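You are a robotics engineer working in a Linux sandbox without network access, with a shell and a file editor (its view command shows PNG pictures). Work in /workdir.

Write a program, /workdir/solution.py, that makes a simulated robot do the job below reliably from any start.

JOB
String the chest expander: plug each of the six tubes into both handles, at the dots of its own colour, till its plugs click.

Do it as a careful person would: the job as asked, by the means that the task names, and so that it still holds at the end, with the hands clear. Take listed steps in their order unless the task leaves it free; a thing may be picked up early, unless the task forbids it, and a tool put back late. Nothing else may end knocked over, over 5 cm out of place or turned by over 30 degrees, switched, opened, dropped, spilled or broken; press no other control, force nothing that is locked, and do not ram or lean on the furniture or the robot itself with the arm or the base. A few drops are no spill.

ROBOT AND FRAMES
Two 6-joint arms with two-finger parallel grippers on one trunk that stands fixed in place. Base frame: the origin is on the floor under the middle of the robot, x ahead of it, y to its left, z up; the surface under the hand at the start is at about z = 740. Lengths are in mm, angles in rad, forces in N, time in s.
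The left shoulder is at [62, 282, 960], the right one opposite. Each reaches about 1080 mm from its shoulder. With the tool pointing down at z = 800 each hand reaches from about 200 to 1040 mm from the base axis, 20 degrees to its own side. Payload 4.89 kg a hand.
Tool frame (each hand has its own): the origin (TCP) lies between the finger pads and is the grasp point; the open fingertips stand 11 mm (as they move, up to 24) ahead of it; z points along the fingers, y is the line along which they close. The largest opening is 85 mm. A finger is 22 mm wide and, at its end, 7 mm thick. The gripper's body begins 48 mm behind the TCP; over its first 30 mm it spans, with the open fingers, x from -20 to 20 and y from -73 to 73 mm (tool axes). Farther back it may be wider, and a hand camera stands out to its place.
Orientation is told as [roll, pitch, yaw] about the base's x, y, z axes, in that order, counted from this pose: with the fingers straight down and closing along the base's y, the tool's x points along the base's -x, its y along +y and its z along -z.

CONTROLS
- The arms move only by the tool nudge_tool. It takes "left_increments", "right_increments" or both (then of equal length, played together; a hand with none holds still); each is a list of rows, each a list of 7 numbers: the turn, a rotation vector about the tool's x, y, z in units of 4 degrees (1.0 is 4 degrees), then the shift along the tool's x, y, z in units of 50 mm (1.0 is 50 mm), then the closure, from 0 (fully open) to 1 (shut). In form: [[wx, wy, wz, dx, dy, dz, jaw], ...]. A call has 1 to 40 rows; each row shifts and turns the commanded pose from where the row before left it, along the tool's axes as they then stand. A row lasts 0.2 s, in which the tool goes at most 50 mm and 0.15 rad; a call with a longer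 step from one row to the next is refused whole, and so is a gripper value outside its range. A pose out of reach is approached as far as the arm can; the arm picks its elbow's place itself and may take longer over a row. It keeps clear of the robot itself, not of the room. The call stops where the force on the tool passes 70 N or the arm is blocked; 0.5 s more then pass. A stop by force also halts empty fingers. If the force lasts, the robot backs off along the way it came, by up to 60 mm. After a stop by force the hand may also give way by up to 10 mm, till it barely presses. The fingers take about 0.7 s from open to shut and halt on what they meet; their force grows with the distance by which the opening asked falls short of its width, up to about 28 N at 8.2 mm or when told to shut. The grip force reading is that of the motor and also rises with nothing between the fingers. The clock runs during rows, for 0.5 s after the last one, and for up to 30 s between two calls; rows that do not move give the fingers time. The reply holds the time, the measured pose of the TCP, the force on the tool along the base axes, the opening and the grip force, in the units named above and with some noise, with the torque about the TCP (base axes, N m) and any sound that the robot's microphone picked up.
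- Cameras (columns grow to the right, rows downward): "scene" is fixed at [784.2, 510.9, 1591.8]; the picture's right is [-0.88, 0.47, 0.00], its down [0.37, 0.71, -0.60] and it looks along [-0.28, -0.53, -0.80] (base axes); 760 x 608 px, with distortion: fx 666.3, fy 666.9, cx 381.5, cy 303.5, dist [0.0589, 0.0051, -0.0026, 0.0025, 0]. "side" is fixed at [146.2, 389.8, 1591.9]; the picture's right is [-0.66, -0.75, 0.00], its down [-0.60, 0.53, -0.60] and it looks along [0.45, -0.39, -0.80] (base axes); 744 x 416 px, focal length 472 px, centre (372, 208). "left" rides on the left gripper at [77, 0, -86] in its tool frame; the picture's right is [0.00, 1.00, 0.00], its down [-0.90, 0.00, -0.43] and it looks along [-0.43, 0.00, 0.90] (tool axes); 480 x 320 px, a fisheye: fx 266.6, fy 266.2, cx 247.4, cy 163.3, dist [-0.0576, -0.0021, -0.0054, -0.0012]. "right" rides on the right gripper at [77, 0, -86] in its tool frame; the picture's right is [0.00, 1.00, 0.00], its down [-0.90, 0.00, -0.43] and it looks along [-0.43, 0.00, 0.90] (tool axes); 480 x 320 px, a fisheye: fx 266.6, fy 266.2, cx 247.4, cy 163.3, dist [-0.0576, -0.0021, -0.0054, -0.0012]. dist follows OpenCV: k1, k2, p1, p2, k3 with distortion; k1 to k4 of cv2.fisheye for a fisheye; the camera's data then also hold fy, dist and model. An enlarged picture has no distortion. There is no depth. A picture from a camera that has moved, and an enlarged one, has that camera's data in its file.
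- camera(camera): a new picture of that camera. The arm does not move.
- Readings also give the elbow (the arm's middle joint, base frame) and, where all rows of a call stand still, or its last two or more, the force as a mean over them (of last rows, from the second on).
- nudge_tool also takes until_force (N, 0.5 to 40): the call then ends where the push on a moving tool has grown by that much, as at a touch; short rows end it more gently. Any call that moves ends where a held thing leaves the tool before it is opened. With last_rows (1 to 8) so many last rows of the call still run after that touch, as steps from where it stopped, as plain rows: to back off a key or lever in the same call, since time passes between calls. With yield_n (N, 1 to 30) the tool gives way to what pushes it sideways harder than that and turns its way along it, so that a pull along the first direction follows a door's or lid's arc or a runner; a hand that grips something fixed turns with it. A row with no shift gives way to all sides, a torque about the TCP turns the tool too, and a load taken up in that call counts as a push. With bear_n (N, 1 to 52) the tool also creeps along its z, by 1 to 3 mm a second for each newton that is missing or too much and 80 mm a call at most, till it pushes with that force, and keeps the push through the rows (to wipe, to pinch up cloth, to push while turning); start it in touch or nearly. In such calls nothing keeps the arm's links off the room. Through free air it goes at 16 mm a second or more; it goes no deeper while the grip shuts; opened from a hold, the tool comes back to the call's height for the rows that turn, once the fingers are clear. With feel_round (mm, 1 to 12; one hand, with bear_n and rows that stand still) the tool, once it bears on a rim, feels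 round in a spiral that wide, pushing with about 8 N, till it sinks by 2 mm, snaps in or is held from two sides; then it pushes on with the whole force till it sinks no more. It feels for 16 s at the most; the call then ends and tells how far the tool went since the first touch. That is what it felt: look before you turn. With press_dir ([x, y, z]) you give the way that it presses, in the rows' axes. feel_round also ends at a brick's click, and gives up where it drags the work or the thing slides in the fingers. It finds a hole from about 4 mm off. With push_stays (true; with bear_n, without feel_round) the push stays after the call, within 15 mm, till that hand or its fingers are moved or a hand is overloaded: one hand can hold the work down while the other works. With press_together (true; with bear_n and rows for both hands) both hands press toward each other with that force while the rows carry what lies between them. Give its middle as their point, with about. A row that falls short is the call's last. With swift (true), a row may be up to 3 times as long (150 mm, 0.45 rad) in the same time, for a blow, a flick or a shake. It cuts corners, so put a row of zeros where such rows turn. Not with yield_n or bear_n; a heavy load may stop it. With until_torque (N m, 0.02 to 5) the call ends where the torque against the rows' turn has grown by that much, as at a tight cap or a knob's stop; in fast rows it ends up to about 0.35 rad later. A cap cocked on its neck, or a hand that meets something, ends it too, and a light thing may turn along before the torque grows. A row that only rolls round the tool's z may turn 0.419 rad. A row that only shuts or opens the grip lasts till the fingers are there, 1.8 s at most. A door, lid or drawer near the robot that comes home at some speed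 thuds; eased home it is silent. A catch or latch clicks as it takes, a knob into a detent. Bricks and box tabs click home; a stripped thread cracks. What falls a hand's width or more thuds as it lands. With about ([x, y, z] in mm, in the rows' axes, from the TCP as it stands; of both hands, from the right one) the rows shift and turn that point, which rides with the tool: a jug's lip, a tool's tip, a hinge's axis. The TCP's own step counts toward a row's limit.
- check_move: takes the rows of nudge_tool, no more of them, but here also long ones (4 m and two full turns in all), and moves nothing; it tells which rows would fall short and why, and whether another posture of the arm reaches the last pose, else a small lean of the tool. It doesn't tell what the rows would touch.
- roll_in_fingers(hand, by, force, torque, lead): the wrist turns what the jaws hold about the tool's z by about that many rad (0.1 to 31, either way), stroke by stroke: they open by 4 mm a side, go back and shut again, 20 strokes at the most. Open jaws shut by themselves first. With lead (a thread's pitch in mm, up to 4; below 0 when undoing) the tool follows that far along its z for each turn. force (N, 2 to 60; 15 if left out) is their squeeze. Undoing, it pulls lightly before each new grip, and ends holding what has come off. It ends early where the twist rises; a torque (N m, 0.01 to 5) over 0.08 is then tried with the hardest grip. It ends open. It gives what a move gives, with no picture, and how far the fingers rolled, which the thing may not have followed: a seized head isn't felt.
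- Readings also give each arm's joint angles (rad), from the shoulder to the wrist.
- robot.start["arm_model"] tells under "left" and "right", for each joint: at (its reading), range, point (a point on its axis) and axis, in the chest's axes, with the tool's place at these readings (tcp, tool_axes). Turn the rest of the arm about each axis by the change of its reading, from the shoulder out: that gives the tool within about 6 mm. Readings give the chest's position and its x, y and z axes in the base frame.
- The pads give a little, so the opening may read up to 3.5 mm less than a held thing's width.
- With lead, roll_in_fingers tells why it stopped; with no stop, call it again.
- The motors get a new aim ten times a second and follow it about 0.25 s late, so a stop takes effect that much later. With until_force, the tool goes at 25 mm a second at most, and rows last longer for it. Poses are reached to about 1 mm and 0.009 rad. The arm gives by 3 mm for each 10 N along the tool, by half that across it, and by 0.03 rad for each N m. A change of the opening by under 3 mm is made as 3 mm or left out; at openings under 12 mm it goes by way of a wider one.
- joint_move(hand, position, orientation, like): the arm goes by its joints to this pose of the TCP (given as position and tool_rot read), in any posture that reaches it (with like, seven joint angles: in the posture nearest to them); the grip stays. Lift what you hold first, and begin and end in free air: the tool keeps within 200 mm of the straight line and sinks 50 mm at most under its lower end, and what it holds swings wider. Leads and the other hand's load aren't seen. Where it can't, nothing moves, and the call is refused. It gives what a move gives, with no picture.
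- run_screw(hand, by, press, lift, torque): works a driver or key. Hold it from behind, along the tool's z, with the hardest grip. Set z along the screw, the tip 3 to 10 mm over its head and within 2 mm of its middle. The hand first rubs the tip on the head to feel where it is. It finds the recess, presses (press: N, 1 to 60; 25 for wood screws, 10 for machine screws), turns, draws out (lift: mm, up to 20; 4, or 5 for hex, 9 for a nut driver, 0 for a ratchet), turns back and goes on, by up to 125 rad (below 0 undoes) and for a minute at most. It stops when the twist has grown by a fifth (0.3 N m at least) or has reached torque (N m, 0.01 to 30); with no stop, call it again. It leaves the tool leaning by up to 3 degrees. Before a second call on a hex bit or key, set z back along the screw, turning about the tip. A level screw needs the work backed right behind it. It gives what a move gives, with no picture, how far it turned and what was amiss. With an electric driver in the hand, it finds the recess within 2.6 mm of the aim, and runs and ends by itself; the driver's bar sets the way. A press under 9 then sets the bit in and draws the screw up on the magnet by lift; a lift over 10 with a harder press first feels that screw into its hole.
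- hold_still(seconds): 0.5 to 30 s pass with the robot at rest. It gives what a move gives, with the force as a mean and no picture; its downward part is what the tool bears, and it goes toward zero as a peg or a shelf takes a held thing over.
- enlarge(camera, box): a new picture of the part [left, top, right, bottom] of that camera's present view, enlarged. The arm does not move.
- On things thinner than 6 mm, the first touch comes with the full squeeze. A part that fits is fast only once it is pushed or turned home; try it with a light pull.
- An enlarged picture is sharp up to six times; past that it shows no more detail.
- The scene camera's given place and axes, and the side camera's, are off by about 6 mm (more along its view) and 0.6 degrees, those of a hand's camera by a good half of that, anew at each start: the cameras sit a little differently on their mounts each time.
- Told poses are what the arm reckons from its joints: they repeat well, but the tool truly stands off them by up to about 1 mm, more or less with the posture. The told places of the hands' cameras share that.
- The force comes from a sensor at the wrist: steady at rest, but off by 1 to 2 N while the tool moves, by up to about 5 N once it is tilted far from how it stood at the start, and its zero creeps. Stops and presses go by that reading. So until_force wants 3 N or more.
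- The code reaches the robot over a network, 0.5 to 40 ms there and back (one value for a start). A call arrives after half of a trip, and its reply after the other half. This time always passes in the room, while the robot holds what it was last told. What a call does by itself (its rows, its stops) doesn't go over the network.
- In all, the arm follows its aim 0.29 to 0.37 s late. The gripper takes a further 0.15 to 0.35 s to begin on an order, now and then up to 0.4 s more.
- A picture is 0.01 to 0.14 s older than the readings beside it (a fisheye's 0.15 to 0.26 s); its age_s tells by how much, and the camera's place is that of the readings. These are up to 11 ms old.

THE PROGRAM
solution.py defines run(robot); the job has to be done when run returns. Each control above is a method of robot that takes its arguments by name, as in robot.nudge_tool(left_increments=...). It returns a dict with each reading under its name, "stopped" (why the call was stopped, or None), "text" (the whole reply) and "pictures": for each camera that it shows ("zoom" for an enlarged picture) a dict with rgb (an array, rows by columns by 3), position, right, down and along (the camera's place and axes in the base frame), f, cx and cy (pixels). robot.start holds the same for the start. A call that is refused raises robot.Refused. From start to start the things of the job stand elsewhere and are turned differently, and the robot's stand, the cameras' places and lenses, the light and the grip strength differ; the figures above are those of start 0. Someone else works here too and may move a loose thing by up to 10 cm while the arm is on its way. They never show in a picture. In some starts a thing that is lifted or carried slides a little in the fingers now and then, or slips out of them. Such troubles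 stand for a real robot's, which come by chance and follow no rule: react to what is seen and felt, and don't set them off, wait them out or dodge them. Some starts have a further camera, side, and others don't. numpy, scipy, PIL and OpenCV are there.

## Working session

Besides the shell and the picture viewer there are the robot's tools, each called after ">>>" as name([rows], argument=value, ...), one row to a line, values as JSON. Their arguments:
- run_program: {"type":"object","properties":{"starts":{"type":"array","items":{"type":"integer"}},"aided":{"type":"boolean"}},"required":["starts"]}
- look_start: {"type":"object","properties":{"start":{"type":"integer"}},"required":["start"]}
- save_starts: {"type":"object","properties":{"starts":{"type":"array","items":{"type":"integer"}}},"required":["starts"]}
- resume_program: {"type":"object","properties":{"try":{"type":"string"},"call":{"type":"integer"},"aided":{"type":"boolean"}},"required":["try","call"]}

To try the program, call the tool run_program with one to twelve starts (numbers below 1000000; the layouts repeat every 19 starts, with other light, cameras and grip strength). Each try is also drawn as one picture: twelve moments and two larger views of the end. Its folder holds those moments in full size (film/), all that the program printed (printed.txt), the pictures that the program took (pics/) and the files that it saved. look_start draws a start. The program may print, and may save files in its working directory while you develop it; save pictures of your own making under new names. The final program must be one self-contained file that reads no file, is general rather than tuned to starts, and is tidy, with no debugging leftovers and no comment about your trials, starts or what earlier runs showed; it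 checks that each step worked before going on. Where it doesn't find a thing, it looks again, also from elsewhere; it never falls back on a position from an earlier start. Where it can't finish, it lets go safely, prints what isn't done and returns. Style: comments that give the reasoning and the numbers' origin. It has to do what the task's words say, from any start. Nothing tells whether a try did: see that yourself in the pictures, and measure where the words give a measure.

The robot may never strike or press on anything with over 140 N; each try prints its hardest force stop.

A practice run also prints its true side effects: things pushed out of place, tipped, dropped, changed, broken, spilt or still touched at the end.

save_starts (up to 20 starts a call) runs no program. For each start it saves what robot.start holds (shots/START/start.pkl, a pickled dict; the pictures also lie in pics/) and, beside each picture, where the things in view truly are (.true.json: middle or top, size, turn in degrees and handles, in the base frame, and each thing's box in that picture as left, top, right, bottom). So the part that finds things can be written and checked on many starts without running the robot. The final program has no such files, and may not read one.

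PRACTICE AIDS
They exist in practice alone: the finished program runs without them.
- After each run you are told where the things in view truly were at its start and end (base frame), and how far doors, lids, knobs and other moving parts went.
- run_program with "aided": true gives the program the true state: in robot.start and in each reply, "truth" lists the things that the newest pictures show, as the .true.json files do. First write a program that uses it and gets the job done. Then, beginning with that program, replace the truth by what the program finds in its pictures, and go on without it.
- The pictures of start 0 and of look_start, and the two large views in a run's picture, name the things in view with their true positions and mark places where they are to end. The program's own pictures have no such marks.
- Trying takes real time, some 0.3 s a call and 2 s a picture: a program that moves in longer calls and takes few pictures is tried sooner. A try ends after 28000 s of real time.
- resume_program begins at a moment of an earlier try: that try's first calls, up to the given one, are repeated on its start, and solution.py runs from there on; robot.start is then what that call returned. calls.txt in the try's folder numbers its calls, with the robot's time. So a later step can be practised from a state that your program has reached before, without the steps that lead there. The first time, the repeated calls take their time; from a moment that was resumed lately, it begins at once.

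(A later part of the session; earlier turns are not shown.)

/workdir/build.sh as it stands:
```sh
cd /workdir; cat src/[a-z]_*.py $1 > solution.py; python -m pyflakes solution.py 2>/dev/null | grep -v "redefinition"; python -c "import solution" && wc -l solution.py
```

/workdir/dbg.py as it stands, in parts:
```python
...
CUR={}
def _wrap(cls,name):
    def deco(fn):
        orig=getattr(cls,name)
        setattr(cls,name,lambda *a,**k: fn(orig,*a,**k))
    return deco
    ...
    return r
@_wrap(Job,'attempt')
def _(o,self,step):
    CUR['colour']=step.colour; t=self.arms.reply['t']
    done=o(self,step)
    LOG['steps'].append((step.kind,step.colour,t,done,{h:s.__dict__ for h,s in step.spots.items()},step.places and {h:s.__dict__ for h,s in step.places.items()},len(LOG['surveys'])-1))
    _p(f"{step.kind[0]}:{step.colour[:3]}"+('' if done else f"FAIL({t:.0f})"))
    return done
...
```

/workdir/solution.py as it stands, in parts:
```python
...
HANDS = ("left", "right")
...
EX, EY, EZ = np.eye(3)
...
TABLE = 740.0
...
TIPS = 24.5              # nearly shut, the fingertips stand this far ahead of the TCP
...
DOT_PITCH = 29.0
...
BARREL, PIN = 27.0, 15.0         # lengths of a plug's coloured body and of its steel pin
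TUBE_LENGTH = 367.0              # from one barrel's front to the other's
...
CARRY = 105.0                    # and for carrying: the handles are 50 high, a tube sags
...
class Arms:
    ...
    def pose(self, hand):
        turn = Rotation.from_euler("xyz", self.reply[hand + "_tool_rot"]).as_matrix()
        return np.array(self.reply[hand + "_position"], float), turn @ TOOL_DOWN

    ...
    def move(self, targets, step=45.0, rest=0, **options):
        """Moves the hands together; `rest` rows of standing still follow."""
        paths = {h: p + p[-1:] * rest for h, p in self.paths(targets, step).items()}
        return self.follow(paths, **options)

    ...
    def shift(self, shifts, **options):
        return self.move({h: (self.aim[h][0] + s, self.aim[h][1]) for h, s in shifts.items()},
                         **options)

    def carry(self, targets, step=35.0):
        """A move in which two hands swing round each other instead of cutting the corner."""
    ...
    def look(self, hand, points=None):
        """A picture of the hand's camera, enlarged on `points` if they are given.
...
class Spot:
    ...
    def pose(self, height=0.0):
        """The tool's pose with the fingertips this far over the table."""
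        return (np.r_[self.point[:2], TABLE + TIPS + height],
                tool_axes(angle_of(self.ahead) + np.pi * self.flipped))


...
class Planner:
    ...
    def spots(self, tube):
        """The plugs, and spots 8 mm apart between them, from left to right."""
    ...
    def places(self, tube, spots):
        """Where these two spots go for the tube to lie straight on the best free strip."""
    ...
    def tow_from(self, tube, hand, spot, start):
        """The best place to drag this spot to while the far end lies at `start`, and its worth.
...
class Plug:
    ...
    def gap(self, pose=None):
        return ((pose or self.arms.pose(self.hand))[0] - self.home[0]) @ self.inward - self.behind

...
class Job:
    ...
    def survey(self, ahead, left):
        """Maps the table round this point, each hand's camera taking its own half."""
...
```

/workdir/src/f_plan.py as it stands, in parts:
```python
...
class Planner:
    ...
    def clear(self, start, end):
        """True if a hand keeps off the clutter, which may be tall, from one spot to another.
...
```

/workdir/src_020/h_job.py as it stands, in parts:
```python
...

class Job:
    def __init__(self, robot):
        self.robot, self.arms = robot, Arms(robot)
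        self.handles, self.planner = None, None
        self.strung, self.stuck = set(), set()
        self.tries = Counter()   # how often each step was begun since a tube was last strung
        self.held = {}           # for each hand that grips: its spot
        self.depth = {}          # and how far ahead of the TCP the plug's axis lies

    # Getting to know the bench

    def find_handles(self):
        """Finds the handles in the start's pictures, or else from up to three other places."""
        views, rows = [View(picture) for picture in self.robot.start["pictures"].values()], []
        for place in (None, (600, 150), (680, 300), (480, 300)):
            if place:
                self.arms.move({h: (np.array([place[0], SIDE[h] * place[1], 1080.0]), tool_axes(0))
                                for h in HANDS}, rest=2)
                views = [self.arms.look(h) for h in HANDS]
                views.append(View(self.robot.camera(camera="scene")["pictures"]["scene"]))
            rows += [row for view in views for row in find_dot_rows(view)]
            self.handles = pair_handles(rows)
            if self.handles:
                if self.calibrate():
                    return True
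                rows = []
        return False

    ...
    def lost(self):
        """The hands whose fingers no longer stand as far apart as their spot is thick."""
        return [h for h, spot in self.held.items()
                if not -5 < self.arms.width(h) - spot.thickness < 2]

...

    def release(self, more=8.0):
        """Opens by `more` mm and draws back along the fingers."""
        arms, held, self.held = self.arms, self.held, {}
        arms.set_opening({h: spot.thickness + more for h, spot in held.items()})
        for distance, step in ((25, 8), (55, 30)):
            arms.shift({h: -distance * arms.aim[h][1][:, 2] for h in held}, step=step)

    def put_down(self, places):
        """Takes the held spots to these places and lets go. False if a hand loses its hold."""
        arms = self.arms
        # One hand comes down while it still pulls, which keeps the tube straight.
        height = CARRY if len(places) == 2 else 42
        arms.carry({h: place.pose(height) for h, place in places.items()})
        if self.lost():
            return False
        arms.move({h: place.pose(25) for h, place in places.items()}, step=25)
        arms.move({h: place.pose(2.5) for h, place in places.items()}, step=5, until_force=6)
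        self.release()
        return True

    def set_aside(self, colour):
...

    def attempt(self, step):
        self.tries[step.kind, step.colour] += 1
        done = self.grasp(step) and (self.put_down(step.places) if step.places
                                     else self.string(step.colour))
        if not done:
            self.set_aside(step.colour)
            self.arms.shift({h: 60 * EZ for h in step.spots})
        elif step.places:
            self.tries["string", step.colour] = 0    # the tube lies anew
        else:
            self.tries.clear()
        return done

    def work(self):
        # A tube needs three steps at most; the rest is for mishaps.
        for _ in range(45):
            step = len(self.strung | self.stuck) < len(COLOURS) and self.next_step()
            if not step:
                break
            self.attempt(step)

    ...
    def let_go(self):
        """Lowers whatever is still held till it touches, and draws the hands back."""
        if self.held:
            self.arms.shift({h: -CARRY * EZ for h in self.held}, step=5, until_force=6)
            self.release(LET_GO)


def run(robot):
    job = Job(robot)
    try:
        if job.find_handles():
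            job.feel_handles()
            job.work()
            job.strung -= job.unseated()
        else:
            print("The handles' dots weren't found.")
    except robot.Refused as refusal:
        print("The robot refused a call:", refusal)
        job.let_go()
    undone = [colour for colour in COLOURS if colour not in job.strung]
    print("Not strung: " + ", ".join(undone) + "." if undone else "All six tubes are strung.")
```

View /workdir/v/a.png

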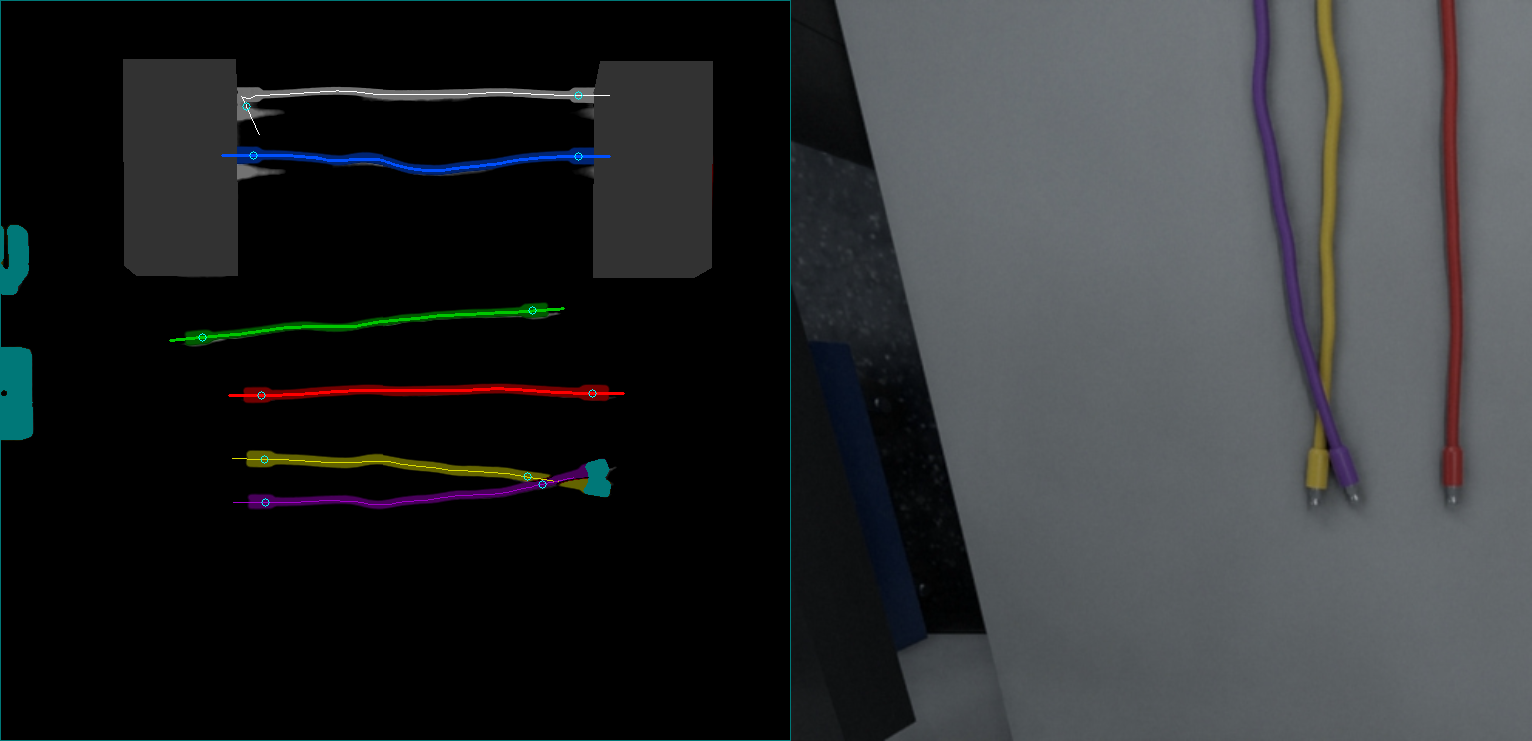

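```bash
cd /workdir && sh build.sh dbg.py
```

```text
1425 solution.py
```

>>> run_program(starts=[1229,1217,1219,1216,1227,1231,1218,1220,1221,1222,1223,1224])

```text
start 1229: the program ran to its end; ended at 495 s after 424 calls; force stops 0; side effects: none; picture: runs/021_start1229/film.png
truly, at the start (base frame, mm): yellow tube middle [740.0, 87.0, 747.0]; yellow plug middle [705.0, 259.0, 747.0], turned -162.0 degrees; yellow plug middle [748.0, -89.0, 747.0], turned -22.0 degrees; red tube middle [505.0, 15.0, 745.0]; red plug middle [514.0, 192.0, 747.0], turned 177.0 degrees; red plug middle [496.0, -161.0, 747.0], turned -3.0 degrees; green tube middle [758.0, -15.0, 745.0]; green plug middle [683.0, 144.0, 747.0], turned 29.0 degrees; green plug middle [813.0, -183.0, 747.0], turned -166.0 degrees; blue tube middle [599.0, -10.0, 745.0]; blue plug middle [594.0, 166.0, 747.0], turned -177.0 degrees; blue plug middle [605.0, -187.0, 747.0], turned 1.0 degrees; purple tube middle [729.0, -25.0, 749.0]; purple plug middle [748.0, 150.0, 747.0], turned -178.0 degrees; purple plug middle [711.0, -200.0, 747.0], turned -7.0 degrees; black tube middle [642.0, -85.0, 745.0]
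truly, at the end (base frame, mm): yellow tube middle [782.0, -70.0, 758.0]; yellow plug middle [789.0, 103.0, 770.0], turned 180.0 degrees; yellow plug middle [789.0, -244.0, 770.0], turned 0.0 degrees; red tube middle [822.0, -70.0, 756.0]; red plug middle [818.0, 103.0, 770.0], turned 155.0 degrees; red plug middle [819.0, -244.0, 770.0], turned 11.0 degrees; green tube middle [842.0, -70.0, 760.0]; green plug middle [848.0, 104.0, 770.0], turned 116.0 degrees; green plug middle [847.0, -244.0, 770.0], turned 11.0 degrees; blue tube middle [884.0, -69.0, 757.0]; blue plug middle [877.0, 104.0, 770.0], turned 127.0 degrees; blue plug middle [877.0, -243.0, 770.0], turned 60.0 degrees; purple tube middle [906.0, -70.0, 757.0]; purple plug middle [906.0, 104.0, 770.0], turned 166.0 degrees; purple plug middle [905.0, -243.0, 770.0], turned 1.0 degrees; black tube middle [932.0, -71.0, 757.0]
s:bla s:blu t:pur p:pur s:pur t:yel s:gre s:red s:yel | peak 22 grip 34 t 495 All six tubes are strung.

start 1217: the program ran to its end; ended at 518 s after 426 calls; force stops 0; side effects: none; picture: runs/021_start1217/film.png
truly, at the start (base frame, mm): yellow tube middle [630.0, 73.0, 750.0]; yellow plug middle [719.0, 225.0, 747.0], turned -29.0 degrees; yellow plug middle [538.0, -76.0, 749.0], turned -174.0 degrees; red tube middle [573.0, -122.0, 748.0]; red plug middle [550.0, 53.0, 747.0], turned -170.0 degrees; red plug middle [594.0, -297.0, 747.0], turned 5.0 degrees; green tube middle [821.0, -15.0, 745.0]; green plug middle [791.0, 159.0, 747.0], turned 10.0 degrees; green plug middle [850.0, -189.0, 747.0], turned -170.0 degrees; blue tube middle [598.0, 27.0, 745.0]; blue plug middle [658.0, 194.0, 747.0], turned 161.0 degrees; blue plug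 middle [540.0, -139.0, 747.0], turned -15.0 degrees; purple tube middle [752.0, -18.0, 745.0]; purple plug middle [747.0, 158.0, 747.0], turned -171.0 degrees; purple plug middle [759.0, -194.0, 747.0], turned 0.0 degrees; black tube middle [674.0, -131.0, 745.0]
truly, at the end (base frame, mm): yellow tube middle [838.0, -70.0, 757.0]; yellow plug middle [839.0, 104.0, 770.0], turned -12.0 degrees; yellow plug middle [840.0, -243.0, 770.0], turned -164.0 degrees; red tube middle [880.0, -69.0, 760.0]; red plug middle [868.0, 104.0, 770.0], turned 0.0 degrees; red plug middle [869.0, -243.0, 770.0], turned 180.0 degrees; green tube middle [895.0, -70.0, 757.0]; green plug middle [897.0, 104.0, 770.0], turned 11.0 degrees; green plug middle [898.0, -244.0, 770.0], turned 170.0 degrees; blue tube middle [926.0, -69.0, 757.0]; blue plug middle [926.0, 104.0, 770.0], turned 2.0 degrees; blue plug middle [927.0, -243.0, 770.0], turned 13.0 degrees; purple tube middle [955.0, -69.0, 756.0]; purple plug middle [955.0, 104.0, 770.0], turned 3.0 degrees; purple plug middle [956.0, -243.0, 770.0], turned 173.0 degrees; black tube middle [983.0, -69.0, 758.0]
s:bla s:pur p:gre s:gre t:yel t:red s:red s:blu s:yel | peak 20 grip 33 t 518 All six tubes are strung.

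start 1219: the program ran to its end; ended at 479 s after 428 calls; force stops 0; side effects: none; picture: runs/021_start1219/film.png
truly, at the start (base frame, mm): yellow tube middle [725.0, 15.0, 745.0]; yellow plug middle [665.0, 182.0, 747.0], turned 21.0 degrees; yellow plug middle [779.0, -153.0, 747.0], turned -164.0 degrees; red tube middle [492.0, -3.0, 745.0]; red plug middle [462.0, 170.0, 747.0], turned 5.0 degrees; red plug middle [547.0, -170.0, 747.0], turned -156.0 degrees; green tube middle [730.0, -37.0, 749.0]; green plug middle [742.0, 139.0, 747.0], turned -175.0 degrees; green plug middle [735.0, -213.0, 747.0], turned 3.0 degrees; blue tube middle [608.0, -82.0, 745.0]; blue plug middle [664.0, 82.0, 747.0], turned -30.0 degrees; blue plug middle [602.0, -255.0, 747.0], turned -173.0 degrees; purple tube middle [630.0, -127.0, 747.0]; purple plug middle [528.0, 16.0, 747.0], turned -147.0 degrees; purple plug middle [747.0, -259.0, 747.0], turned 43.0 degrees; black tube middle [511.0, 29.0, 749.0]
truly, at the end (base frame, mm): yellow tube middle [787.0, -70.0, 756.0]; yellow plug middle [789.0, 103.0, 770.0], turned 49.0 degrees; yellow plug middle [790.0, -244.0, 770.0], turned 164.0 degrees; red tube middle [821.0, -70.0, 757.0]; red plug middle [818.0, 104.0, 770.0], turned 11.0 degrees; red plug middle [819.0, -244.0, 770.0], turned 153.0 degrees; green tube middle [839.0, -70.0, 761.0]; green plug middle [847.0, 104.0, 770.0], turned 20.0 degrees; green plug middle [848.0, -243.0, 770.0], turned 157.0 degrees; blue tube middle [881.0, -70.0, 757.0]; blue plug middle [877.0, 104.0, 770.0], turned 3.0 degrees; blue plug middle [877.0, -243.0, 770.0], turned 177.0 degrees; purple tube middle [902.0, -70.0, 758.0]; purple plug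 middle [906.0, 104.0, 770.0], turned 180.0 degrees; purple plug middle [906.0, -244.0, 770.0], turned 0.0 degrees; black tube middle [932.0, -70.0, 757.0]
p:bla s:bla p:pur s:pur s:blu p:gre s:gre s:yel s:red | peak 22 grip 31 t 479 All six tubes are strung.

start 1216: the program ran to its end; ended at 477 s after 424 calls; force stops 0; side effects: none; picture: runs/021_start1216/film.png
truly, at the start (base frame, mm): yellow tube middle [605.0, 48.0, 745.0]; yellow plug middle [575.0, 222.0, 747.0], turned -171.0 degrees; yellow plug middle [632.0, -126.0, 747.0], turned 7.0 degrees; red tube middle [480.0, 2.0, 745.0]; red plug middle [457.0, 177.0, 747.0], turned -172.0 degrees; red plug middle [504.0, -173.0, 747.0], turned 8.0 degrees; green tube middle [713.0, -49.0, 749.0]; green plug middle [692.0, 125.0, 747.0], turned -177.0 degrees; green plug middle [766.0, -216.0, 747.0], turned 13.0 degrees; blue tube middle [560.0, -48.0, 745.0]; blue plug middle [559.0, 129.0, 747.0], turned 0.0 degrees; blue plug middle [559.0, -225.0, 747.0], turned -180.0 degrees; purple tube middle [690.0, -157.0, 745.0]; purple plug middle [744.0, 11.0, 747.0], turned 166.0 degrees; purple plug middle [638.0, -326.0, 747.0], turned -14.0 degrees; black tube middle [639.0, -1.0, 754.0]
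truly, at the end (base frame, mm): yellow tube middle [738.0, -70.0, 757.0]; yellow plug middle [740.0, 103.0, 770.0], turned 177.0 degrees; yellow plug middle [739.0, -244.0, 770.0], turned -31.0 degrees; red tube middle [773.0, -70.0, 756.0]; red plug middle [769.0, 104.0, 770.0], turned 140.0 degrees; red plug middle [769.0, -243.0, 770.0], turned 18.0 degrees; green tube middle [793.0, -70.0, 760.0]; green plug middle [798.0, 104.0, 770.0], turned 6.0 degrees; green plug middle [797.0, -244.0, 770.0], turned 177.0 degrees; blue tube middle [835.0, -70.0, 758.0]; blue plug middle [827.0, 104.0, 770.0], turned 5.0 degrees; blue plug middle [826.0, -243.0, 770.0], turned 178.0 degrees; purple tube middle [856.0, -70.0, 757.0]; purple plug middle [856.0, 104.0, 770.0], turned 179.0 degrees; purple plug middle [856.0, -244.0, 769.0], turned 9.0 degrees; black tube middle [882.0, -70.0, 756.0]
s:blu p:bla s:bla p:gre [regrip r 2.3] s:pur s:gre s:red s:yel | peak 28 grip 29 t 477 All six tubes are strung.

start 1227: the program ran to its end; ended at 533 s after 456 calls; force stops 0; side effects: none; picture: runs/021_start1227/film.png
truly, at the start (base frame, mm): yellow tube middle [718.0, -62.0, 749.0]; yellow plug middle [673.0, 109.0, 747.0], turned 12.0 degrees; yellow plug middle [767.0, -231.0, 747.0], turned -163.0 degrees; red tube middle [598.0, -216.0, 749.0]; red plug middle [709.0, -80.0, 758.0], turned -34.0 degrees; red plug middle [468.0, -335.0, 747.0], turned 131.0 degrees; green tube middle [670.0, -121.0, 745.0]; green plug middle [654.0, 55.0, 747.0], turned -175.0 degrees; green plug middle [683.0, -297.0, 747.0], turned 4.0 degrees; blue tube middle [496.0, -93.0, 745.0]; blue plug middle [557.0, 73.0, 747.0], turned 159.0 degrees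; blue plug middle [441.0, -260.0, 747.0], turned -15.0 degrees; purple tube middle [709.0, -233.0, 745.0]; purple plug middle [733.0, -58.0, 747.0], turned 8.0 degrees; purple plug middle [691.0, -408.0, 747.0], turned 175.0 degrees; black tube middle [478.0, -104.0, 749.0]
truly, at the end (base frame, mm): yellow tube middle [746.0, -169.0, 760.0]; yellow plug middle [739.0, 5.0, 770.0], turned 0.0 degrees; yellow plug middle [740.0, -344.0, 770.0], turned 180.0 degrees; red tube middle [778.0, -170.0, 758.0]; red plug middle [769.0, 3.0, 770.0], turned 0.0 degrees; red plug middle [769.0, -344.0, 770.0], turned 179.0 degrees; green tube middle [803.0, -170.0, 757.0]; green plug middle [797.0, 4.0, 770.0], turned 101.0 degrees; green plug middle [798.0, -344.0, 770.0], turned 39.0 degrees; blue tube middle [827.0, -169.0, 757.0]; blue plug middle [827.0, 5.0, 770.0], turned 152.0 degrees; blue plug middle [827.0, -344.0, 770.0], turned 44.0 degrees; purple tube middle [855.0, -170.0, 756.0]; purple plug middle [855.0, 4.0, 770.0], turned 71.0 degrees; purple plug middle [856.0, -343.0, 770.0], turned 38.0 degrees; black tube middle [891.0, -170.0, 759.0]
p:red p:yel p:bla s:bla s:blu p:pur s:pur s:gre s:red s:yel | peak 22 grip 32 t 533 All six tubes are strung.

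start 1231: the program ran to its end; ended at 605 s after 494 calls; force stops 0; side effects: none; picture: runs/021_start1231/film.png
truly, at the start (base frame, mm): yellow tube middle [655.0, -23.0, 745.0]; yellow plug middle [655.0, 153.0, 747.0], turned -176.0 degrees; yellow plug middle [655.0, -200.0, 747.0], turned -2.0 degrees; red tube middle [534.0, -69.0, 749.0]; red plug middle [500.0, 104.0, 747.0], turned 8.0 degrees; red plug middle [583.0, -238.0, 747.0], turned -146.0 degrees; green tube middle [733.0, 55.0, 752.0]; green plug middle [688.0, 225.0, 747.0], turned 16.0 degrees; green plug middle [776.0, -115.0, 749.0], turned -122.0 degrees; blue tube middle [559.0, -43.0, 745.0]; blue plug middle [588.0, 130.0, 747.0], turned -5.0 degrees; blue plug middle [513.0, -213.0, 747.0], turned 164.0 degrees; purple tube middle [757.0, -32.0, 745.0]; purple plug middle [743.0, 144.0, 747.0], turned -178.0 degrees; purple plug middle [770.0, -208.0, 747.0], turned 2.0 degrees; black tube middle [732.0, -134.0, 748.0]
truly, at the end (base frame, mm): yellow tube middle [788.0, -70.0, 756.0]; yellow plug middle [789.0, 103.0, 770.0], turned 154.0 degrees; yellow plug middle [790.0, -244.0, 770.0], turned 13.0 degrees; red tube middle [823.0, -70.0, 757.0]; red plug middle [819.0, 104.0, 770.0], turned 171.0 degrees; red plug middle [819.0, -243.0, 770.0], turned 12.0 degrees; green tube middle [847.0, -70.0, 758.0]; green plug middle [848.0, 104.0, 770.0], turned 19.0 degrees; green plug middle [848.0, -244.0, 770.0], turned 160.0 degrees; blue tube middle [873.0, -70.0, 756.0]; blue plug middle [876.0, 104.0, 770.0], turned 111.0 degrees; blue plug middle [876.0, -244.0, 770.0], turned 85.0 degrees; purple tube middle [904.0, -70.0, 756.0]; purple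 plug middle [905.0, 104.0, 770.0], turned 22.0 degrees; purple plug middle [906.0, -244.0, 770.0], turned 15.0 degrees; black tube middle [936.0, -70.0, 759.0]
p:red s:blu t:gre p:gre s:gre s:red t:bla p:bla s:bla p:pur s:pur s:yel | peak 23 grip 33 t 605 All six tubes are strung.

start 1218: the program ran to its end; ended at 486 s after 411 calls; force stops 0; side effects: none; picture: runs/021_start1218/film.png
truly, at the start (base frame, mm): yellow tube middle [756.0, 64.0, 745.0]; yellow plug middle [701.0, 232.0, 747.0], turned 15.0 degrees; yellow plug middle [814.0, -103.0, 747.0], turned -162.0 degrees; red tube middle [475.0, 22.0, 745.0]; red plug middle [452.0, 197.0, 747.0], turned -172.0 degrees; red plug middle [498.0, -153.0, 747.0], turned 7.0 degrees; green tube middle [761.0, -15.0, 745.0]; green plug middle [709.0, 153.0, 747.0], turned 17.0 degrees; green plug middle [813.0, -184.0, 747.0], turned -164.0 degrees; blue tube middle [563.0, 12.0, 745.0]; blue plug middle [584.0, 188.0, 747.0], turned 174.0 degrees; blue plug middle [542.0, -163.0, 747.0], turned -8.0 degrees; purple tube middle [730.0, -131.0, 747.0]; purple plug middle [756.0, 43.0, 753.0], turned -7.0 degrees; purple plug middle [703.0, -306.0, 747.0], turned 172.0 degrees; black tube middle [624.0, -103.0, 745.0]
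truly, at the end (base frame, mm): yellow tube middle [789.0, -70.0, 757.0]; yellow plug middle [789.0, 104.0, 770.0], turned 96.0 degrees; yellow plug middle [790.0, -244.0, 770.0], turned 16.0 degrees; red tube middle [822.0, -70.0, 757.0]; red plug middle [819.0, 104.0, 770.0], turned 158.0 degrees; red plug middle [819.0, -244.0, 770.0], turned 23.0 degrees; green tube middle [847.0, -70.0, 757.0]; green plug middle [848.0, 104.0, 770.0], turned 43.0 degrees; green plug middle [848.0, -244.0, 770.0], turned 150.0 degrees; blue tube middle [880.0, -70.0, 756.0]; blue plug middle [877.0, 104.0, 770.0], turned 102.0 degrees; blue plug middle [877.0, -243.0, 770.0], turned 53.0 degrees; purple tube middle [905.0, -70.0, 756.0]; purple plug middle [905.0, 104.0, 770.0], turned 19.0 degrees; purple plug middle [906.0, -243.0, 770.0], turned 20.0 degrees; black tube middle [933.0, -69.0, 757.0]
s:bla s:blu p:pur s:pur p:yel s:gre s:red s:yel | peak 21 grip 32 t 486 All six tubes are strung.

start 1220: the program ran to its end; ended at 519 s after 449 calls; force stops 0; side effects: none; picture: runs/021_start1220/film.png
truly, at the start (base frame, mm): yellow tube middle [641.0, -92.0, 745.0]; yellow plug middle [591.0, 78.0, 747.0], turned 15.0 degrees; yellow plug middle [700.0, -258.0, 747.0], turned -158.0 degrees; red tube middle [407.0, -125.0, 748.0]; red plug middle [464.0, 42.0, 747.0], turned 171.0 degrees; red plug middle [358.0, -294.0, 747.0], turned -15.0 degrees; green tube middle [632.0, -146.0, 751.0]; green plug middle [628.0, 30.0, 747.0], turned 2.0 degrees; green plug middle [641.0, -322.0, 747.0], turned -175.0 degrees; blue tube middle [419.0, -16.0, 745.0]; blue plug middle [413.0, 160.0, 747.0], turned -180.0 degrees; blue plug middle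 [423.0, -192.0, 747.0], turned 0.0 degrees; purple tube middle [634.0, -199.0, 748.0]; purple plug middle [720.0, -47.0, 747.0], turned 148.0 degrees; purple plug middle [577.0, -365.0, 747.0], turned -15.0 degrees; black tube middle [534.0, -125.0, 745.0]
truly, at the end (base frame, mm): yellow tube middle [684.0, -170.0, 756.0]; yellow plug middle [689.0, 3.0, 770.0], turned 7.0 degrees; yellow plug middle [689.0, -344.0, 770.0], turned 173.0 degrees; red tube middle [723.0, -170.0, 757.0]; red plug middle [718.0, 4.0, 770.0], turned 135.0 degrees; red plug middle [718.0, -343.0, 770.0], turned 17.0 degrees; green tube middle [738.0, -170.0, 763.0]; green plug middle [748.0, 4.0, 770.0], turned -2.0 degrees; green plug middle [748.0, -343.0, 770.0], turned -180.0 degrees; blue tube middle [782.0, -169.0, 758.0]; blue plug middle [777.0, 4.0, 770.0], turned 162.0 degrees; blue plug middle [776.0, -344.0, 770.0], turned 11.0 degrees; purple tube middle [803.0, -170.0, 758.0]; purple plug middle [805.0, 4.0, 770.0], turned 180.0 degrees; purple plug middle [806.0, -344.0, 770.0], turned 0.0 degrees; black tube middle [833.0, -170.0, 758.0]
s:bla p:red s:blu t:gre p:pur s:pur p:gre s:gre s:yel s:red | peak 23 grip 30 t 519 All six tubes are strung.

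start 1221: the program ran to its end; ended at 438 s after 403 calls; force stops 0; side effects: none; picture: runs/021_start1221/film.png
truly, at the start (base frame, mm): yellow tube middle [622.0, -74.0, 745.0]; yellow plug middle [624.0, 103.0, 747.0], turned -174.0 degrees; yellow plug middle [620.0, -251.0, 747.0], turned -2.0 degrees; red tube middle [460.0, -38.0, 745.0]; red plug middle [506.0, 132.0, 747.0], turned 165.0 degrees; red plug middle [415.0, -209.0, 747.0], turned -15.0 degrees; green tube middle [724.0, -2.0, 745.0]; green plug middle [699.0, 173.0, 747.0], turned -35.0 degrees; green plug middle [749.0, -176.0, 747.0], turned 8.0 degrees; blue tube middle [553.0, -111.0, 745.0]; blue plug middle [552.0, 66.0, 747.0], turned -179.0 degrees; blue plug middle [554.0, -287.0, 747.0], turned -1.0 degrees; purple tube middle [712.0, -173.0, 748.0]; purple plug middle [767.0, -6.0, 747.0], turned -178.0 degrees; purple plug middle [668.0, -344.0, 747.0], turned -11.0 degrees; black tube middle [592.0, -142.0, 745.0]
truly, at the end (base frame, mm): yellow tube middle [736.0, -120.0, 756.0]; yellow plug middle [739.0, 53.0, 770.0], turned 99.0 degrees; yellow plug middle [740.0, -293.0, 770.0], turned 21.0 degrees; red tube middle [772.0, -119.0, 757.0]; red plug middle [769.0, 54.0, 770.0], turned 167.0 degrees; red plug middle [769.0, -293.0, 770.0], turned 10.0 degrees; green tube middle [792.0, -120.0, 760.0]; green plug middle [798.0, 53.0, 770.0], turned 131.0 degrees; green plug middle [798.0, -294.0, 770.0], turned 148.0 degrees; blue tube middle [834.0, -120.0, 759.0]; blue plug middle [826.0, 54.0, 770.0], turned 127.0 degrees; blue plug middle [827.0, -294.0, 770.0], turned 56.0 degrees; purple tube middle [855.0, -120.0, 757.0]; purple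 plug middle [856.0, 54.0, 770.0], turned 175.0 degrees; purple plug middle [855.0, -294.0, 770.0], turned 0.0 degrees; black tube middle [882.0, -120.0, 757.0]
s:bla s:blu p:pur s:pur t:gre s:gre s:red s:yel | peak 21 grip 33 t 438 All six tubes are strung.

start 1222: the program ran to its end; ended at 511 s after 429 calls; force stops 0; side effects: none; picture: runs/021_start1222/film.png
truly, at the start (base frame, mm): yellow tube middle [657.0, 55.0, 745.0]; yellow plug middle [660.0, 232.0, 747.0], turned -174.0 degrees; yellow plug middle [655.0, -121.0, 747.0], turned -3.0 degrees; red tube middle [570.0, -120.0, 745.0]; red plug middle [567.0, 57.0, 747.0], turned -179.0 degrees; red plug middle [575.0, -296.0, 747.0], turned 1.0 degrees; green tube middle [747.0, -24.0, 748.0]; green plug middle [734.0, 152.0, 747.0], turned 1.0 degrees; green plug middle [762.0, -200.0, 747.0], turned -174.0 degrees; blue tube middle [536.0, 39.0, 745.0]; blue plug middle [523.0, 215.0, 747.0], turned -175.0 degrees; blue plug middle [550.0, -137.0, 747.0], turned 4.0 degrees; purple tube middle [718.0, -89.0, 748.0]; purple plug middle [706.0, 87.0, 747.0], turned 179.0 degrees; purple plug middle [752.0, -261.0, 747.0], turned -6.0 degrees; black tube middle [735.0, -181.0, 745.0]
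truly, at the end (base frame, mm): yellow tube middle [787.0, -70.0, 756.0]; yellow plug middle [789.0, 104.0, 770.0], turned -18.0 degrees; yellow plug middle [790.0, -243.0, 770.0], turned 129.0 degrees; red tube middle [823.0, -70.0, 758.0]; red plug middle [819.0, 104.0, 770.0], turned 21.0 degrees; red plug middle [819.0, -244.0, 770.0], turned 41.0 degrees; green tube middle [847.0, -70.0, 757.0]; green plug middle [847.0, 104.0, 770.0], turned 11.0 degrees; green plug middle [848.0, -243.0, 770.0], turned 170.0 degrees; blue tube middle [873.0, -69.0, 757.0]; blue plug middle [876.0, 105.0, 770.0], turned 143.0 degrees; blue plug middle [876.0, -243.0, 770.0], turned 52.0 degrees; purple tube middle [900.0, -70.0, 760.0]; purple plug middle [905.0, 105.0, 770.0], turned -180.0 degrees; purple plug middle [906.0, -244.0, 770.0], turned 0.0 degrees; black tube middle [934.0, -69.0, 757.0]
s:blu p:gre s:gre t:pur [rise l 2.75] s:red t:pur s:bla s:pur s:yel | peak 22 grip 41 t 511 All six tubes are strung.

start 1223: the program ran to its end; ended at 545 s after 456 calls; force stops 0; side effects: none; picture: runs/021_start1223/film.png
truly, at the start (base frame, mm): yellow tube middle [796.0, 58.0, 745.0]; yellow plug middle [657.0, 164.0, 747.0], turned -132.0 degrees; yellow plug middle [955.0, -13.0, 747.0], turned 74.0 degrees; red tube middle [555.0, -134.0, 745.0]; red plug middle [585.0, 40.0, 747.0], turned 170.0 degrees; red plug middle [526.0, -308.0, 747.0], turned -10.0 degrees; green tube middle [776.0, 7.0, 749.0]; green plug middle [761.0, 182.0, 747.0], turned -163.0 degrees; green plug middle [798.0, -168.0, 747.0], turned 8.0 degrees; blue tube middle [605.0, -23.0, 745.0]; blue plug middle [606.0, 153.0, 747.0], turned -179.0 degrees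; blue plug middle [605.0, -200.0, 747.0], turned -1.0 degrees; purple tube middle [692.0, -84.0, 745.0]; purple plug middle [706.0, 92.0, 747.0], turned 176.0 degrees; purple plug middle [678.0, -260.0, 747.0], turned -6.0 degrees; black tube middle [620.0, -137.0, 745.0]
truly, at the end (base frame, mm): yellow tube middle [787.0, -70.0, 756.0]; yellow plug middle [789.0, 104.0, 770.0], turned 173.0 degrees; yellow plug middle [789.0, -243.0, 770.0], turned 7.0 degrees; red tube middle [820.0, -70.0, 757.0]; red plug middle [819.0, 104.0, 770.0], turned 168.0 degrees; red plug middle [819.0, -243.0, 770.0], turned 12.0 degrees; green tube middle [846.0, -69.0, 756.0]; green plug middle [847.0, 104.0, 770.0], turned 69.0 degrees; green plug middle [848.0, -243.0, 770.0], turned 114.0 degrees; blue tube middle [876.0, -70.0, 758.0]; blue plug middle [877.0, 104.0, 770.0], turned 88.0 degrees; blue plug middle [876.0, -244.0, 770.0], turned 15.0 degrees; purple tube middle [904.0, -69.0, 756.0]; purple plug middle [905.0, 104.0, 770.0], turned 12.0 degrees; purple plug middle [906.0, -243.0, 770.0], turned 144.0 degrees; black tube middle [934.0, -70.0, 757.0]
t:gre p:gre p:yel s:gre s:yel s:red p:bla s:bla s:pur s:blu | peak 22 grip 30 t 545 All six tubes are strung.

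start 1224: the program ran to its end; ended at 483 s after 421 calls; force stops 0; side effects: none; picture: runs/021_start1224/film.png
truly, at the start (base frame, mm): yellow tube middle [592.0, -19.0, 745.0]; yellow plug middle [560.0, 155.0, 747.0], turned -166.0 degrees; yellow plug middle [624.0, -192.0, 747.0], turned 9.0 degrees; red tube middle [476.0, -69.0, 745.0]; red plug middle [441.0, 104.0, 747.0], turned -168.0 degrees; red plug middle [511.0, -242.0, 747.0], turned 11.0 degrees; green tube middle [725.0, -79.0, 745.0]; green plug middle [689.0, 94.0, 747.0], turned 8.0 degrees; green plug middle [766.0, -250.0, 747.0], turned -169.0 degrees; blue tube middle [679.0, 25.0, 745.0]; blue plug middle [630.0, 195.0, 747.0], turned -164.0 degrees; blue plug middle [732.0, -143.0, 747.0], turned 18.0 degrees; purple tube middle [649.0, -169.0, 745.0]; purple plug middle [637.0, 7.0, 747.0], turned -180.0 degrees; purple plug middle [669.0, -344.0, 747.0], turned 6.0 degrees; black tube middle [694.0, -200.0, 753.0]
truly, at the end (base frame, mm): yellow tube middle [739.0, -120.0, 756.0]; yellow plug middle [740.0, 53.0, 770.0], turned 108.0 degrees; yellow plug middle [739.0, -294.0, 770.0], turned 22.0 degrees; red tube middle [772.0, -120.0, 756.0]; red plug middle [769.0, 53.0, 770.0], turned 163.0 degrees; red plug middle [769.0, -294.0, 770.0], turned 10.0 degrees; green tube middle [793.0, -120.0, 760.0]; green plug middle [798.0, 54.0, 770.0], turned 11.0 degrees; green plug middle [798.0, -294.0, 770.0], turned 173.0 degrees; blue tube middle [827.0, -120.0, 756.0]; blue plug middle [826.0, 53.0, 770.0], turned 78.0 degrees; blue plug middle [826.0, -293.0, 770.0], turned 75.0 degrees; purple tube middle [856.0, -120.0, 756.0]; purple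 plug middle [856.0, 54.0, 770.0], turned 39.0 degrees; purple plug middle [856.0, -293.0, 770.0], turned 98.0 degrees; black tube middle [889.0, -120.0, 761.0]
p:bla s:bla s:pur p:gre s:blu s:gre [back l 12.6] s:red s:yel | peak 28 grip 42 t 483 All six tubes are strung.
```

```bash
cd /workdir && python - <<'EOF'
def sub(p,old,new):
    s=open(p).read(); assert s.count(old)==1,(p,old); open(p,'w').write(s.replace(old,new))
p='src/h_job.py'
sub(p,'''        """Takes the held spots to these places and lets go. False if a hand loses its hold."""
        arms = self.arms
        # One hand comes down while it still pulls, which keeps the tube straight.
        height = CARRY if len(places) == 2 else 42
        arms.carry({h: place.pose(height) for h, place in places.items()})
        if self.lost():
            return False
        arms.move({h: place.pose(25) for h, place in places.items()}, step=25)
        arms.move({h: place.pose(2.5) for h, place in places.items()}, step=5, until_force=6)
        self.release()
        return True
''','''        """Takes the held spots to these places and lets go. False if they didn't get there."""
        arms = self.arms
        # One hand comes down while it still pulls, which keeps the tube straight.
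        height = CARRY if len(places) == 2 else 42
        arrived = arms.carry({h: place.pose(height) for h, place in places.items()})
        if self.lost():
            return False
        arrived = arrived and arms.move({h: place.pose(25) for h, place in places.items()}, step=25)
        # A hand that was stopped doesn't push on: it lowers the tube where it stands.
        self.lower()
        self.release()
        return arrived
''')
sub(p,'''    def release(self, more=8.0):''','''    def lower(self):
        """Sinks the holding hands till they touch, or their tips are 2.5 mm over the table."""
        self.arms.shift({h: (TABLE + TIPS + 2.5 - self.arms.aim[h][0][2]) * EZ for h in self.held},
                        step=5, until_force=6)

    def release(self, more=8.0):''')
sub(p,'''        """Lowers whatever is still held till it touches, and draws the hands back."""
        if self.held:
            self.arms.shift({h: -CARRY * EZ for h in self.held}, step=5, until_force=6)
''','''        """Puts down whatever is still held, and draws the hands back."""
        if self.held:
            self.lower()
''')
sub(p,'''    def attempt(self, step):
''','''    def attempt(self, step):
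        """Does the step. If it goes wrong, the tube is laid down for a fresh look."""
''')
sub(p,'''            self.tries.clear()
        return done
''','''            self.tries.clear()
''')
sub(p,'''    def work(self):
''','''    def work(self):
        """Looks and acts by turns, till all is strung or nothing is left to try."""
''')
sub(p,'''class Job:
''','''class Job:
    """Carries the planner's steps out, and keeps track of what is held and what is strung."""

''')
sub(p,"Finds the handles in the start's pictures, or","Finds the handles in the first pictures, or")
sub(p,'''def run(robot):
''','''def run(robot):
    """Strings the expander, and prints what is left undone."""
''')
sub('dbg.py','''    done=o(self,step)
''','''    CUR['failed']=False; o(self,step); done=not CUR['failed']
''')
sub('dbg.py','''@_wrap(Job,'attempt')
''','''@_wrap(Job,'set_aside')
def _(o,self,c):
    CUR['failed']=True; o(self,c)
@_wrap(Job,'attempt')
''')
EOF
sh build.sh; awk 'length>100{print FILENAME":"FNR": "length": "$0}' src/*.py; grep -n -i -E "debug|pickle|open\(|truth|trial|print\(" solution.py
```

```text
1370 solution.py
src/c_arms.py:76: 102:                 self.aim[h][1].T @ Rotation.from_rotvec(-yaws[h] * EZ).as_matrix() @ axes).as_rotvec()
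src/c_arms.py:89: 103:         reply = self.robot.check_move(**{h + "_increments": self.rows(h, p) for h, p in paths.items()})
src/d_handles.py:104: 101:         middles.append((grid[half:-half, half:-half] * weight[..., None]).sum((0, 1)) / weight.sum())
src/e_tubes.py:15: 102:     rest = few - np.r_[np.median(grey[:, :2], 0), np.percentile(grey[:, 2], 65)] if len(grey) else few
src/e_tubes.py:28: 105:     off = np.abs(wrap(np.arctan2(colours[..., 1], colours[..., 0]) - np.float32(np.radians(HUES[name]))))
src/e_tubes.py:107: 101:     return fit_spot(lambda points: view.sample(image, points), guess, sight @ guess.ahead / sight[2])
src/e_tubes.py:174: 104:         return np.pad(cv2.morphologyEx(rest, cv2.MORPH_OPEN, disc(3))[1:-1, 1:-1], 1, constant_values=1)
src/e_tubes.py:216: 101:             edges.append((np.hypot(down, right) * (cost[start] + cost[to[start]]), start, to[start]))
src/f_plan.py:131: 104:             points = middles[:, None] + np.linspace(-1, 1, 21)[:, None] * (TUBE_LENGTH / 2 + PIN) * left
src/f_plan.py:196: 102:                         in_lanes = sum(laid.distance(lane).min() < 40 for lane in self.lanes.values())
src/f_plan.py:197: 101:                         on_strung = any(laid.distance(self.lanes[c]).min() < 40 for c in self.strung)
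src/f_plan.py:198: 101:                         options.append((-20 * in_lanes - 300 * on_strung - 4 * count - 40 * abs(turn)
src/f_plan.py:208: 104:         for hand, half in (("left", spots[:len(spots) // 2]), ("right", spots[len(spots) // 2:][::-1])):
src/f_plan.py:214: 102:                 worth, place = self.tow_from(tube, hand, spot, tube.line[-1 if hand == "left" else 0])
src/f_plan.py:222: 101:         lanes = sum(tube.distance(self.lanes[c]).min() <= 40 for c in self.loose if c != tube.colour)
src/g_plug.py:29: 101:         arms.move({self.hand: self.pose(self.gap(arms.aim[self.hand]) - step)}, step=2.0, free=False)
src/g_plug.py:47: 108:         view = self.arms.look(self.hand, plane_grid(tip, axes[:, 1], axes[:, 0], 15, 15, 15).reshape(-1, 3))
src/h_job.py:77: 101:             arms.move({h: (handle.point(-2 * DOT_PITCH, 0, TIPS + height), tool_axes(self.facing(h)))
src/h_job.py:99: 103:         self.arms.move({h: (self.bench(ahead, left + SIDE[h] * 145, 520) - axes[h] @ MOUNT_AT, axes[h])
src/h_job.py:133: 102:                 and arms.move({h: spot.pose(3) for h, spot in spots.items()}, step=5, until_force=6)):
src/h_job.py:150: 106:         return arms.move({h: spot.pose(height) for h, spot in spots.items()}, step=25) and not self.lost()
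src/h_job.py:211: 104:                 and arms.move({h: plug.pose(READY) for h, plug in plugs.items()}, step=5, until_force=8)
src/h_job.py:237: 103:                          + ([step.places[h].pose(CARRY), step.places[h].pose()] if step.places else [])
1365:            print("The handles' dots weren't found.")
1367:        print("The robot refused a call:", refusal)
1370:    print("Not strung: " + ", ".join(undone) + "." if undone else "All six tubes are strung.")
```

```bash
cd /workdir && cp solution.py /tmp/before.py && python - <<'EOF'
def brk(p,line_has,at,indent):
    L=open(p).read().split('\n'); k=[i for i,l in enumerate(L) if line_has in l and len(l)>100]; assert len(k)==1,(p,line_has,k)
    l=L[k[0]]; i=l.index(at); L[k[0]]=l[:i].rstrip()+'\n'+' '*indent+l[i:]; open(p,'w').write('\n'.join(L))
def sub(p,old,new):
    s=open(p).read(); assert s.count(old)==1,(p,old); open(p,'w').write(s.replace(old,new))
c,d,e,f,g,h=['src/'+n+'.py' for n in ('c_arms','d_handles','e_tubes','f_plan','g_plug','h_job')]
sub(c,"@ axes).as_rotvec()\n        need","@ axes\n            ).as_rotvec()\n        need")
brk(c,'check_move','for h, p',41)
brk(d,'middles.append','/ weight.sum()',23)
sub(e,"    rest = few - np.r_[np.median(grey[:, :2], 0), np.percentile(grey[:, 2], 65)] if len(grey) else few","    rest = (few - np.r_[np.median(grey[:, :2], 0), np.percentile(grey[:, 2], 65)]\n            if len(grey) else few)")
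brk(e,'off = np.abs','- np.float32',22)
brk(e,'return fit_spot','sight @',20)
brk(e,'np.pad','constant_values',22)
brk(e,'edges.append','start, to[start]))',26)
sub(f,"points = middles[:, None] + np.linspace(-1, 1, 21)[:, None] * (TUBE_LENGTH / 2 + PIN) * left","points = (middles[:, None]\n                      + np.linspace(-1, 1, 21)[:, None] * (TUBE_LENGTH / 2 + PIN) * left)")
brk(f,'in_lanes = sum','for lane',39)
brk(f,'on_strung = any','for c in',40)
sub(f,"- 4 * count - 40 * abs(turn)\n                                        - 150 * abs(ahead @ self.survey.axes[0]), place, laid))","- 4 * count - 40 * abs(turn)\n                                        - 150 * abs(ahead @ self.survey.axes[0]), place, laid))")
sub(f,"options.append((-20 * in_lanes - 300 * on_strung - 4 * count - 40 * abs(turn)\n                                        - 150 * abs(ahead @ self.survey.axes[0]), place, laid))","options.append((-20 * in_lanes - 300 * on_strung - 4 * count\n                                        - 40 * abs(turn) - 150 * abs(ahead @ self.survey.axes[0]),\n                                        place, laid))")
brk(f,'for hand, half','("right"',27)
brk(f,'self.tow_from(tube, hand, spot, tube.line','tube.line[',45)
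brk(f,'lanes = sum(tube','for c in',20)
brk(g,'self.gap(arms.aim','step=2.0',18)
brk(g,'self.arms.look','plane_grid',30)
brk(h,'-2 * DOT_PITCH','tool_axes',27)
brk(h,'SIDE[h] * 145','axes[h])',28)
sub(h,"axes[h])\n                        for h in HANDS}, rest=2)","axes[h]) for h in HANDS}, rest=2)")
brk(h,'spot.pose(3)','step=5',30)
sub(h,"return arms.move({h: spot.pose(height) for h, spot in spots.items()}, step=25) and not self.lost()","return (arms.move({h: spot.pose(height) for h, spot in spots.items()}, step=25)\n                and not self.lost())")
brk(h,'until_force=8','step=5',30)
brk(h,'step.places[h].pose(CARRY)','if step.places else',28)
EOF
sh build.sh; awk 'length>100' solution.py | wc -l; python -c "
import ast; print('same code:',ast.dump(ast.parse(open('/tmp/before.py').read()))==ast.dump(ast.parse(open('/workdir/solution.py').read())))"; md5sum solution.py; cp solution.py final_candidate.py
```

```text
1392 solution.py
0
same code: True
cac7b63bef19ad0e15c4de18aad0f233  solution.py
```

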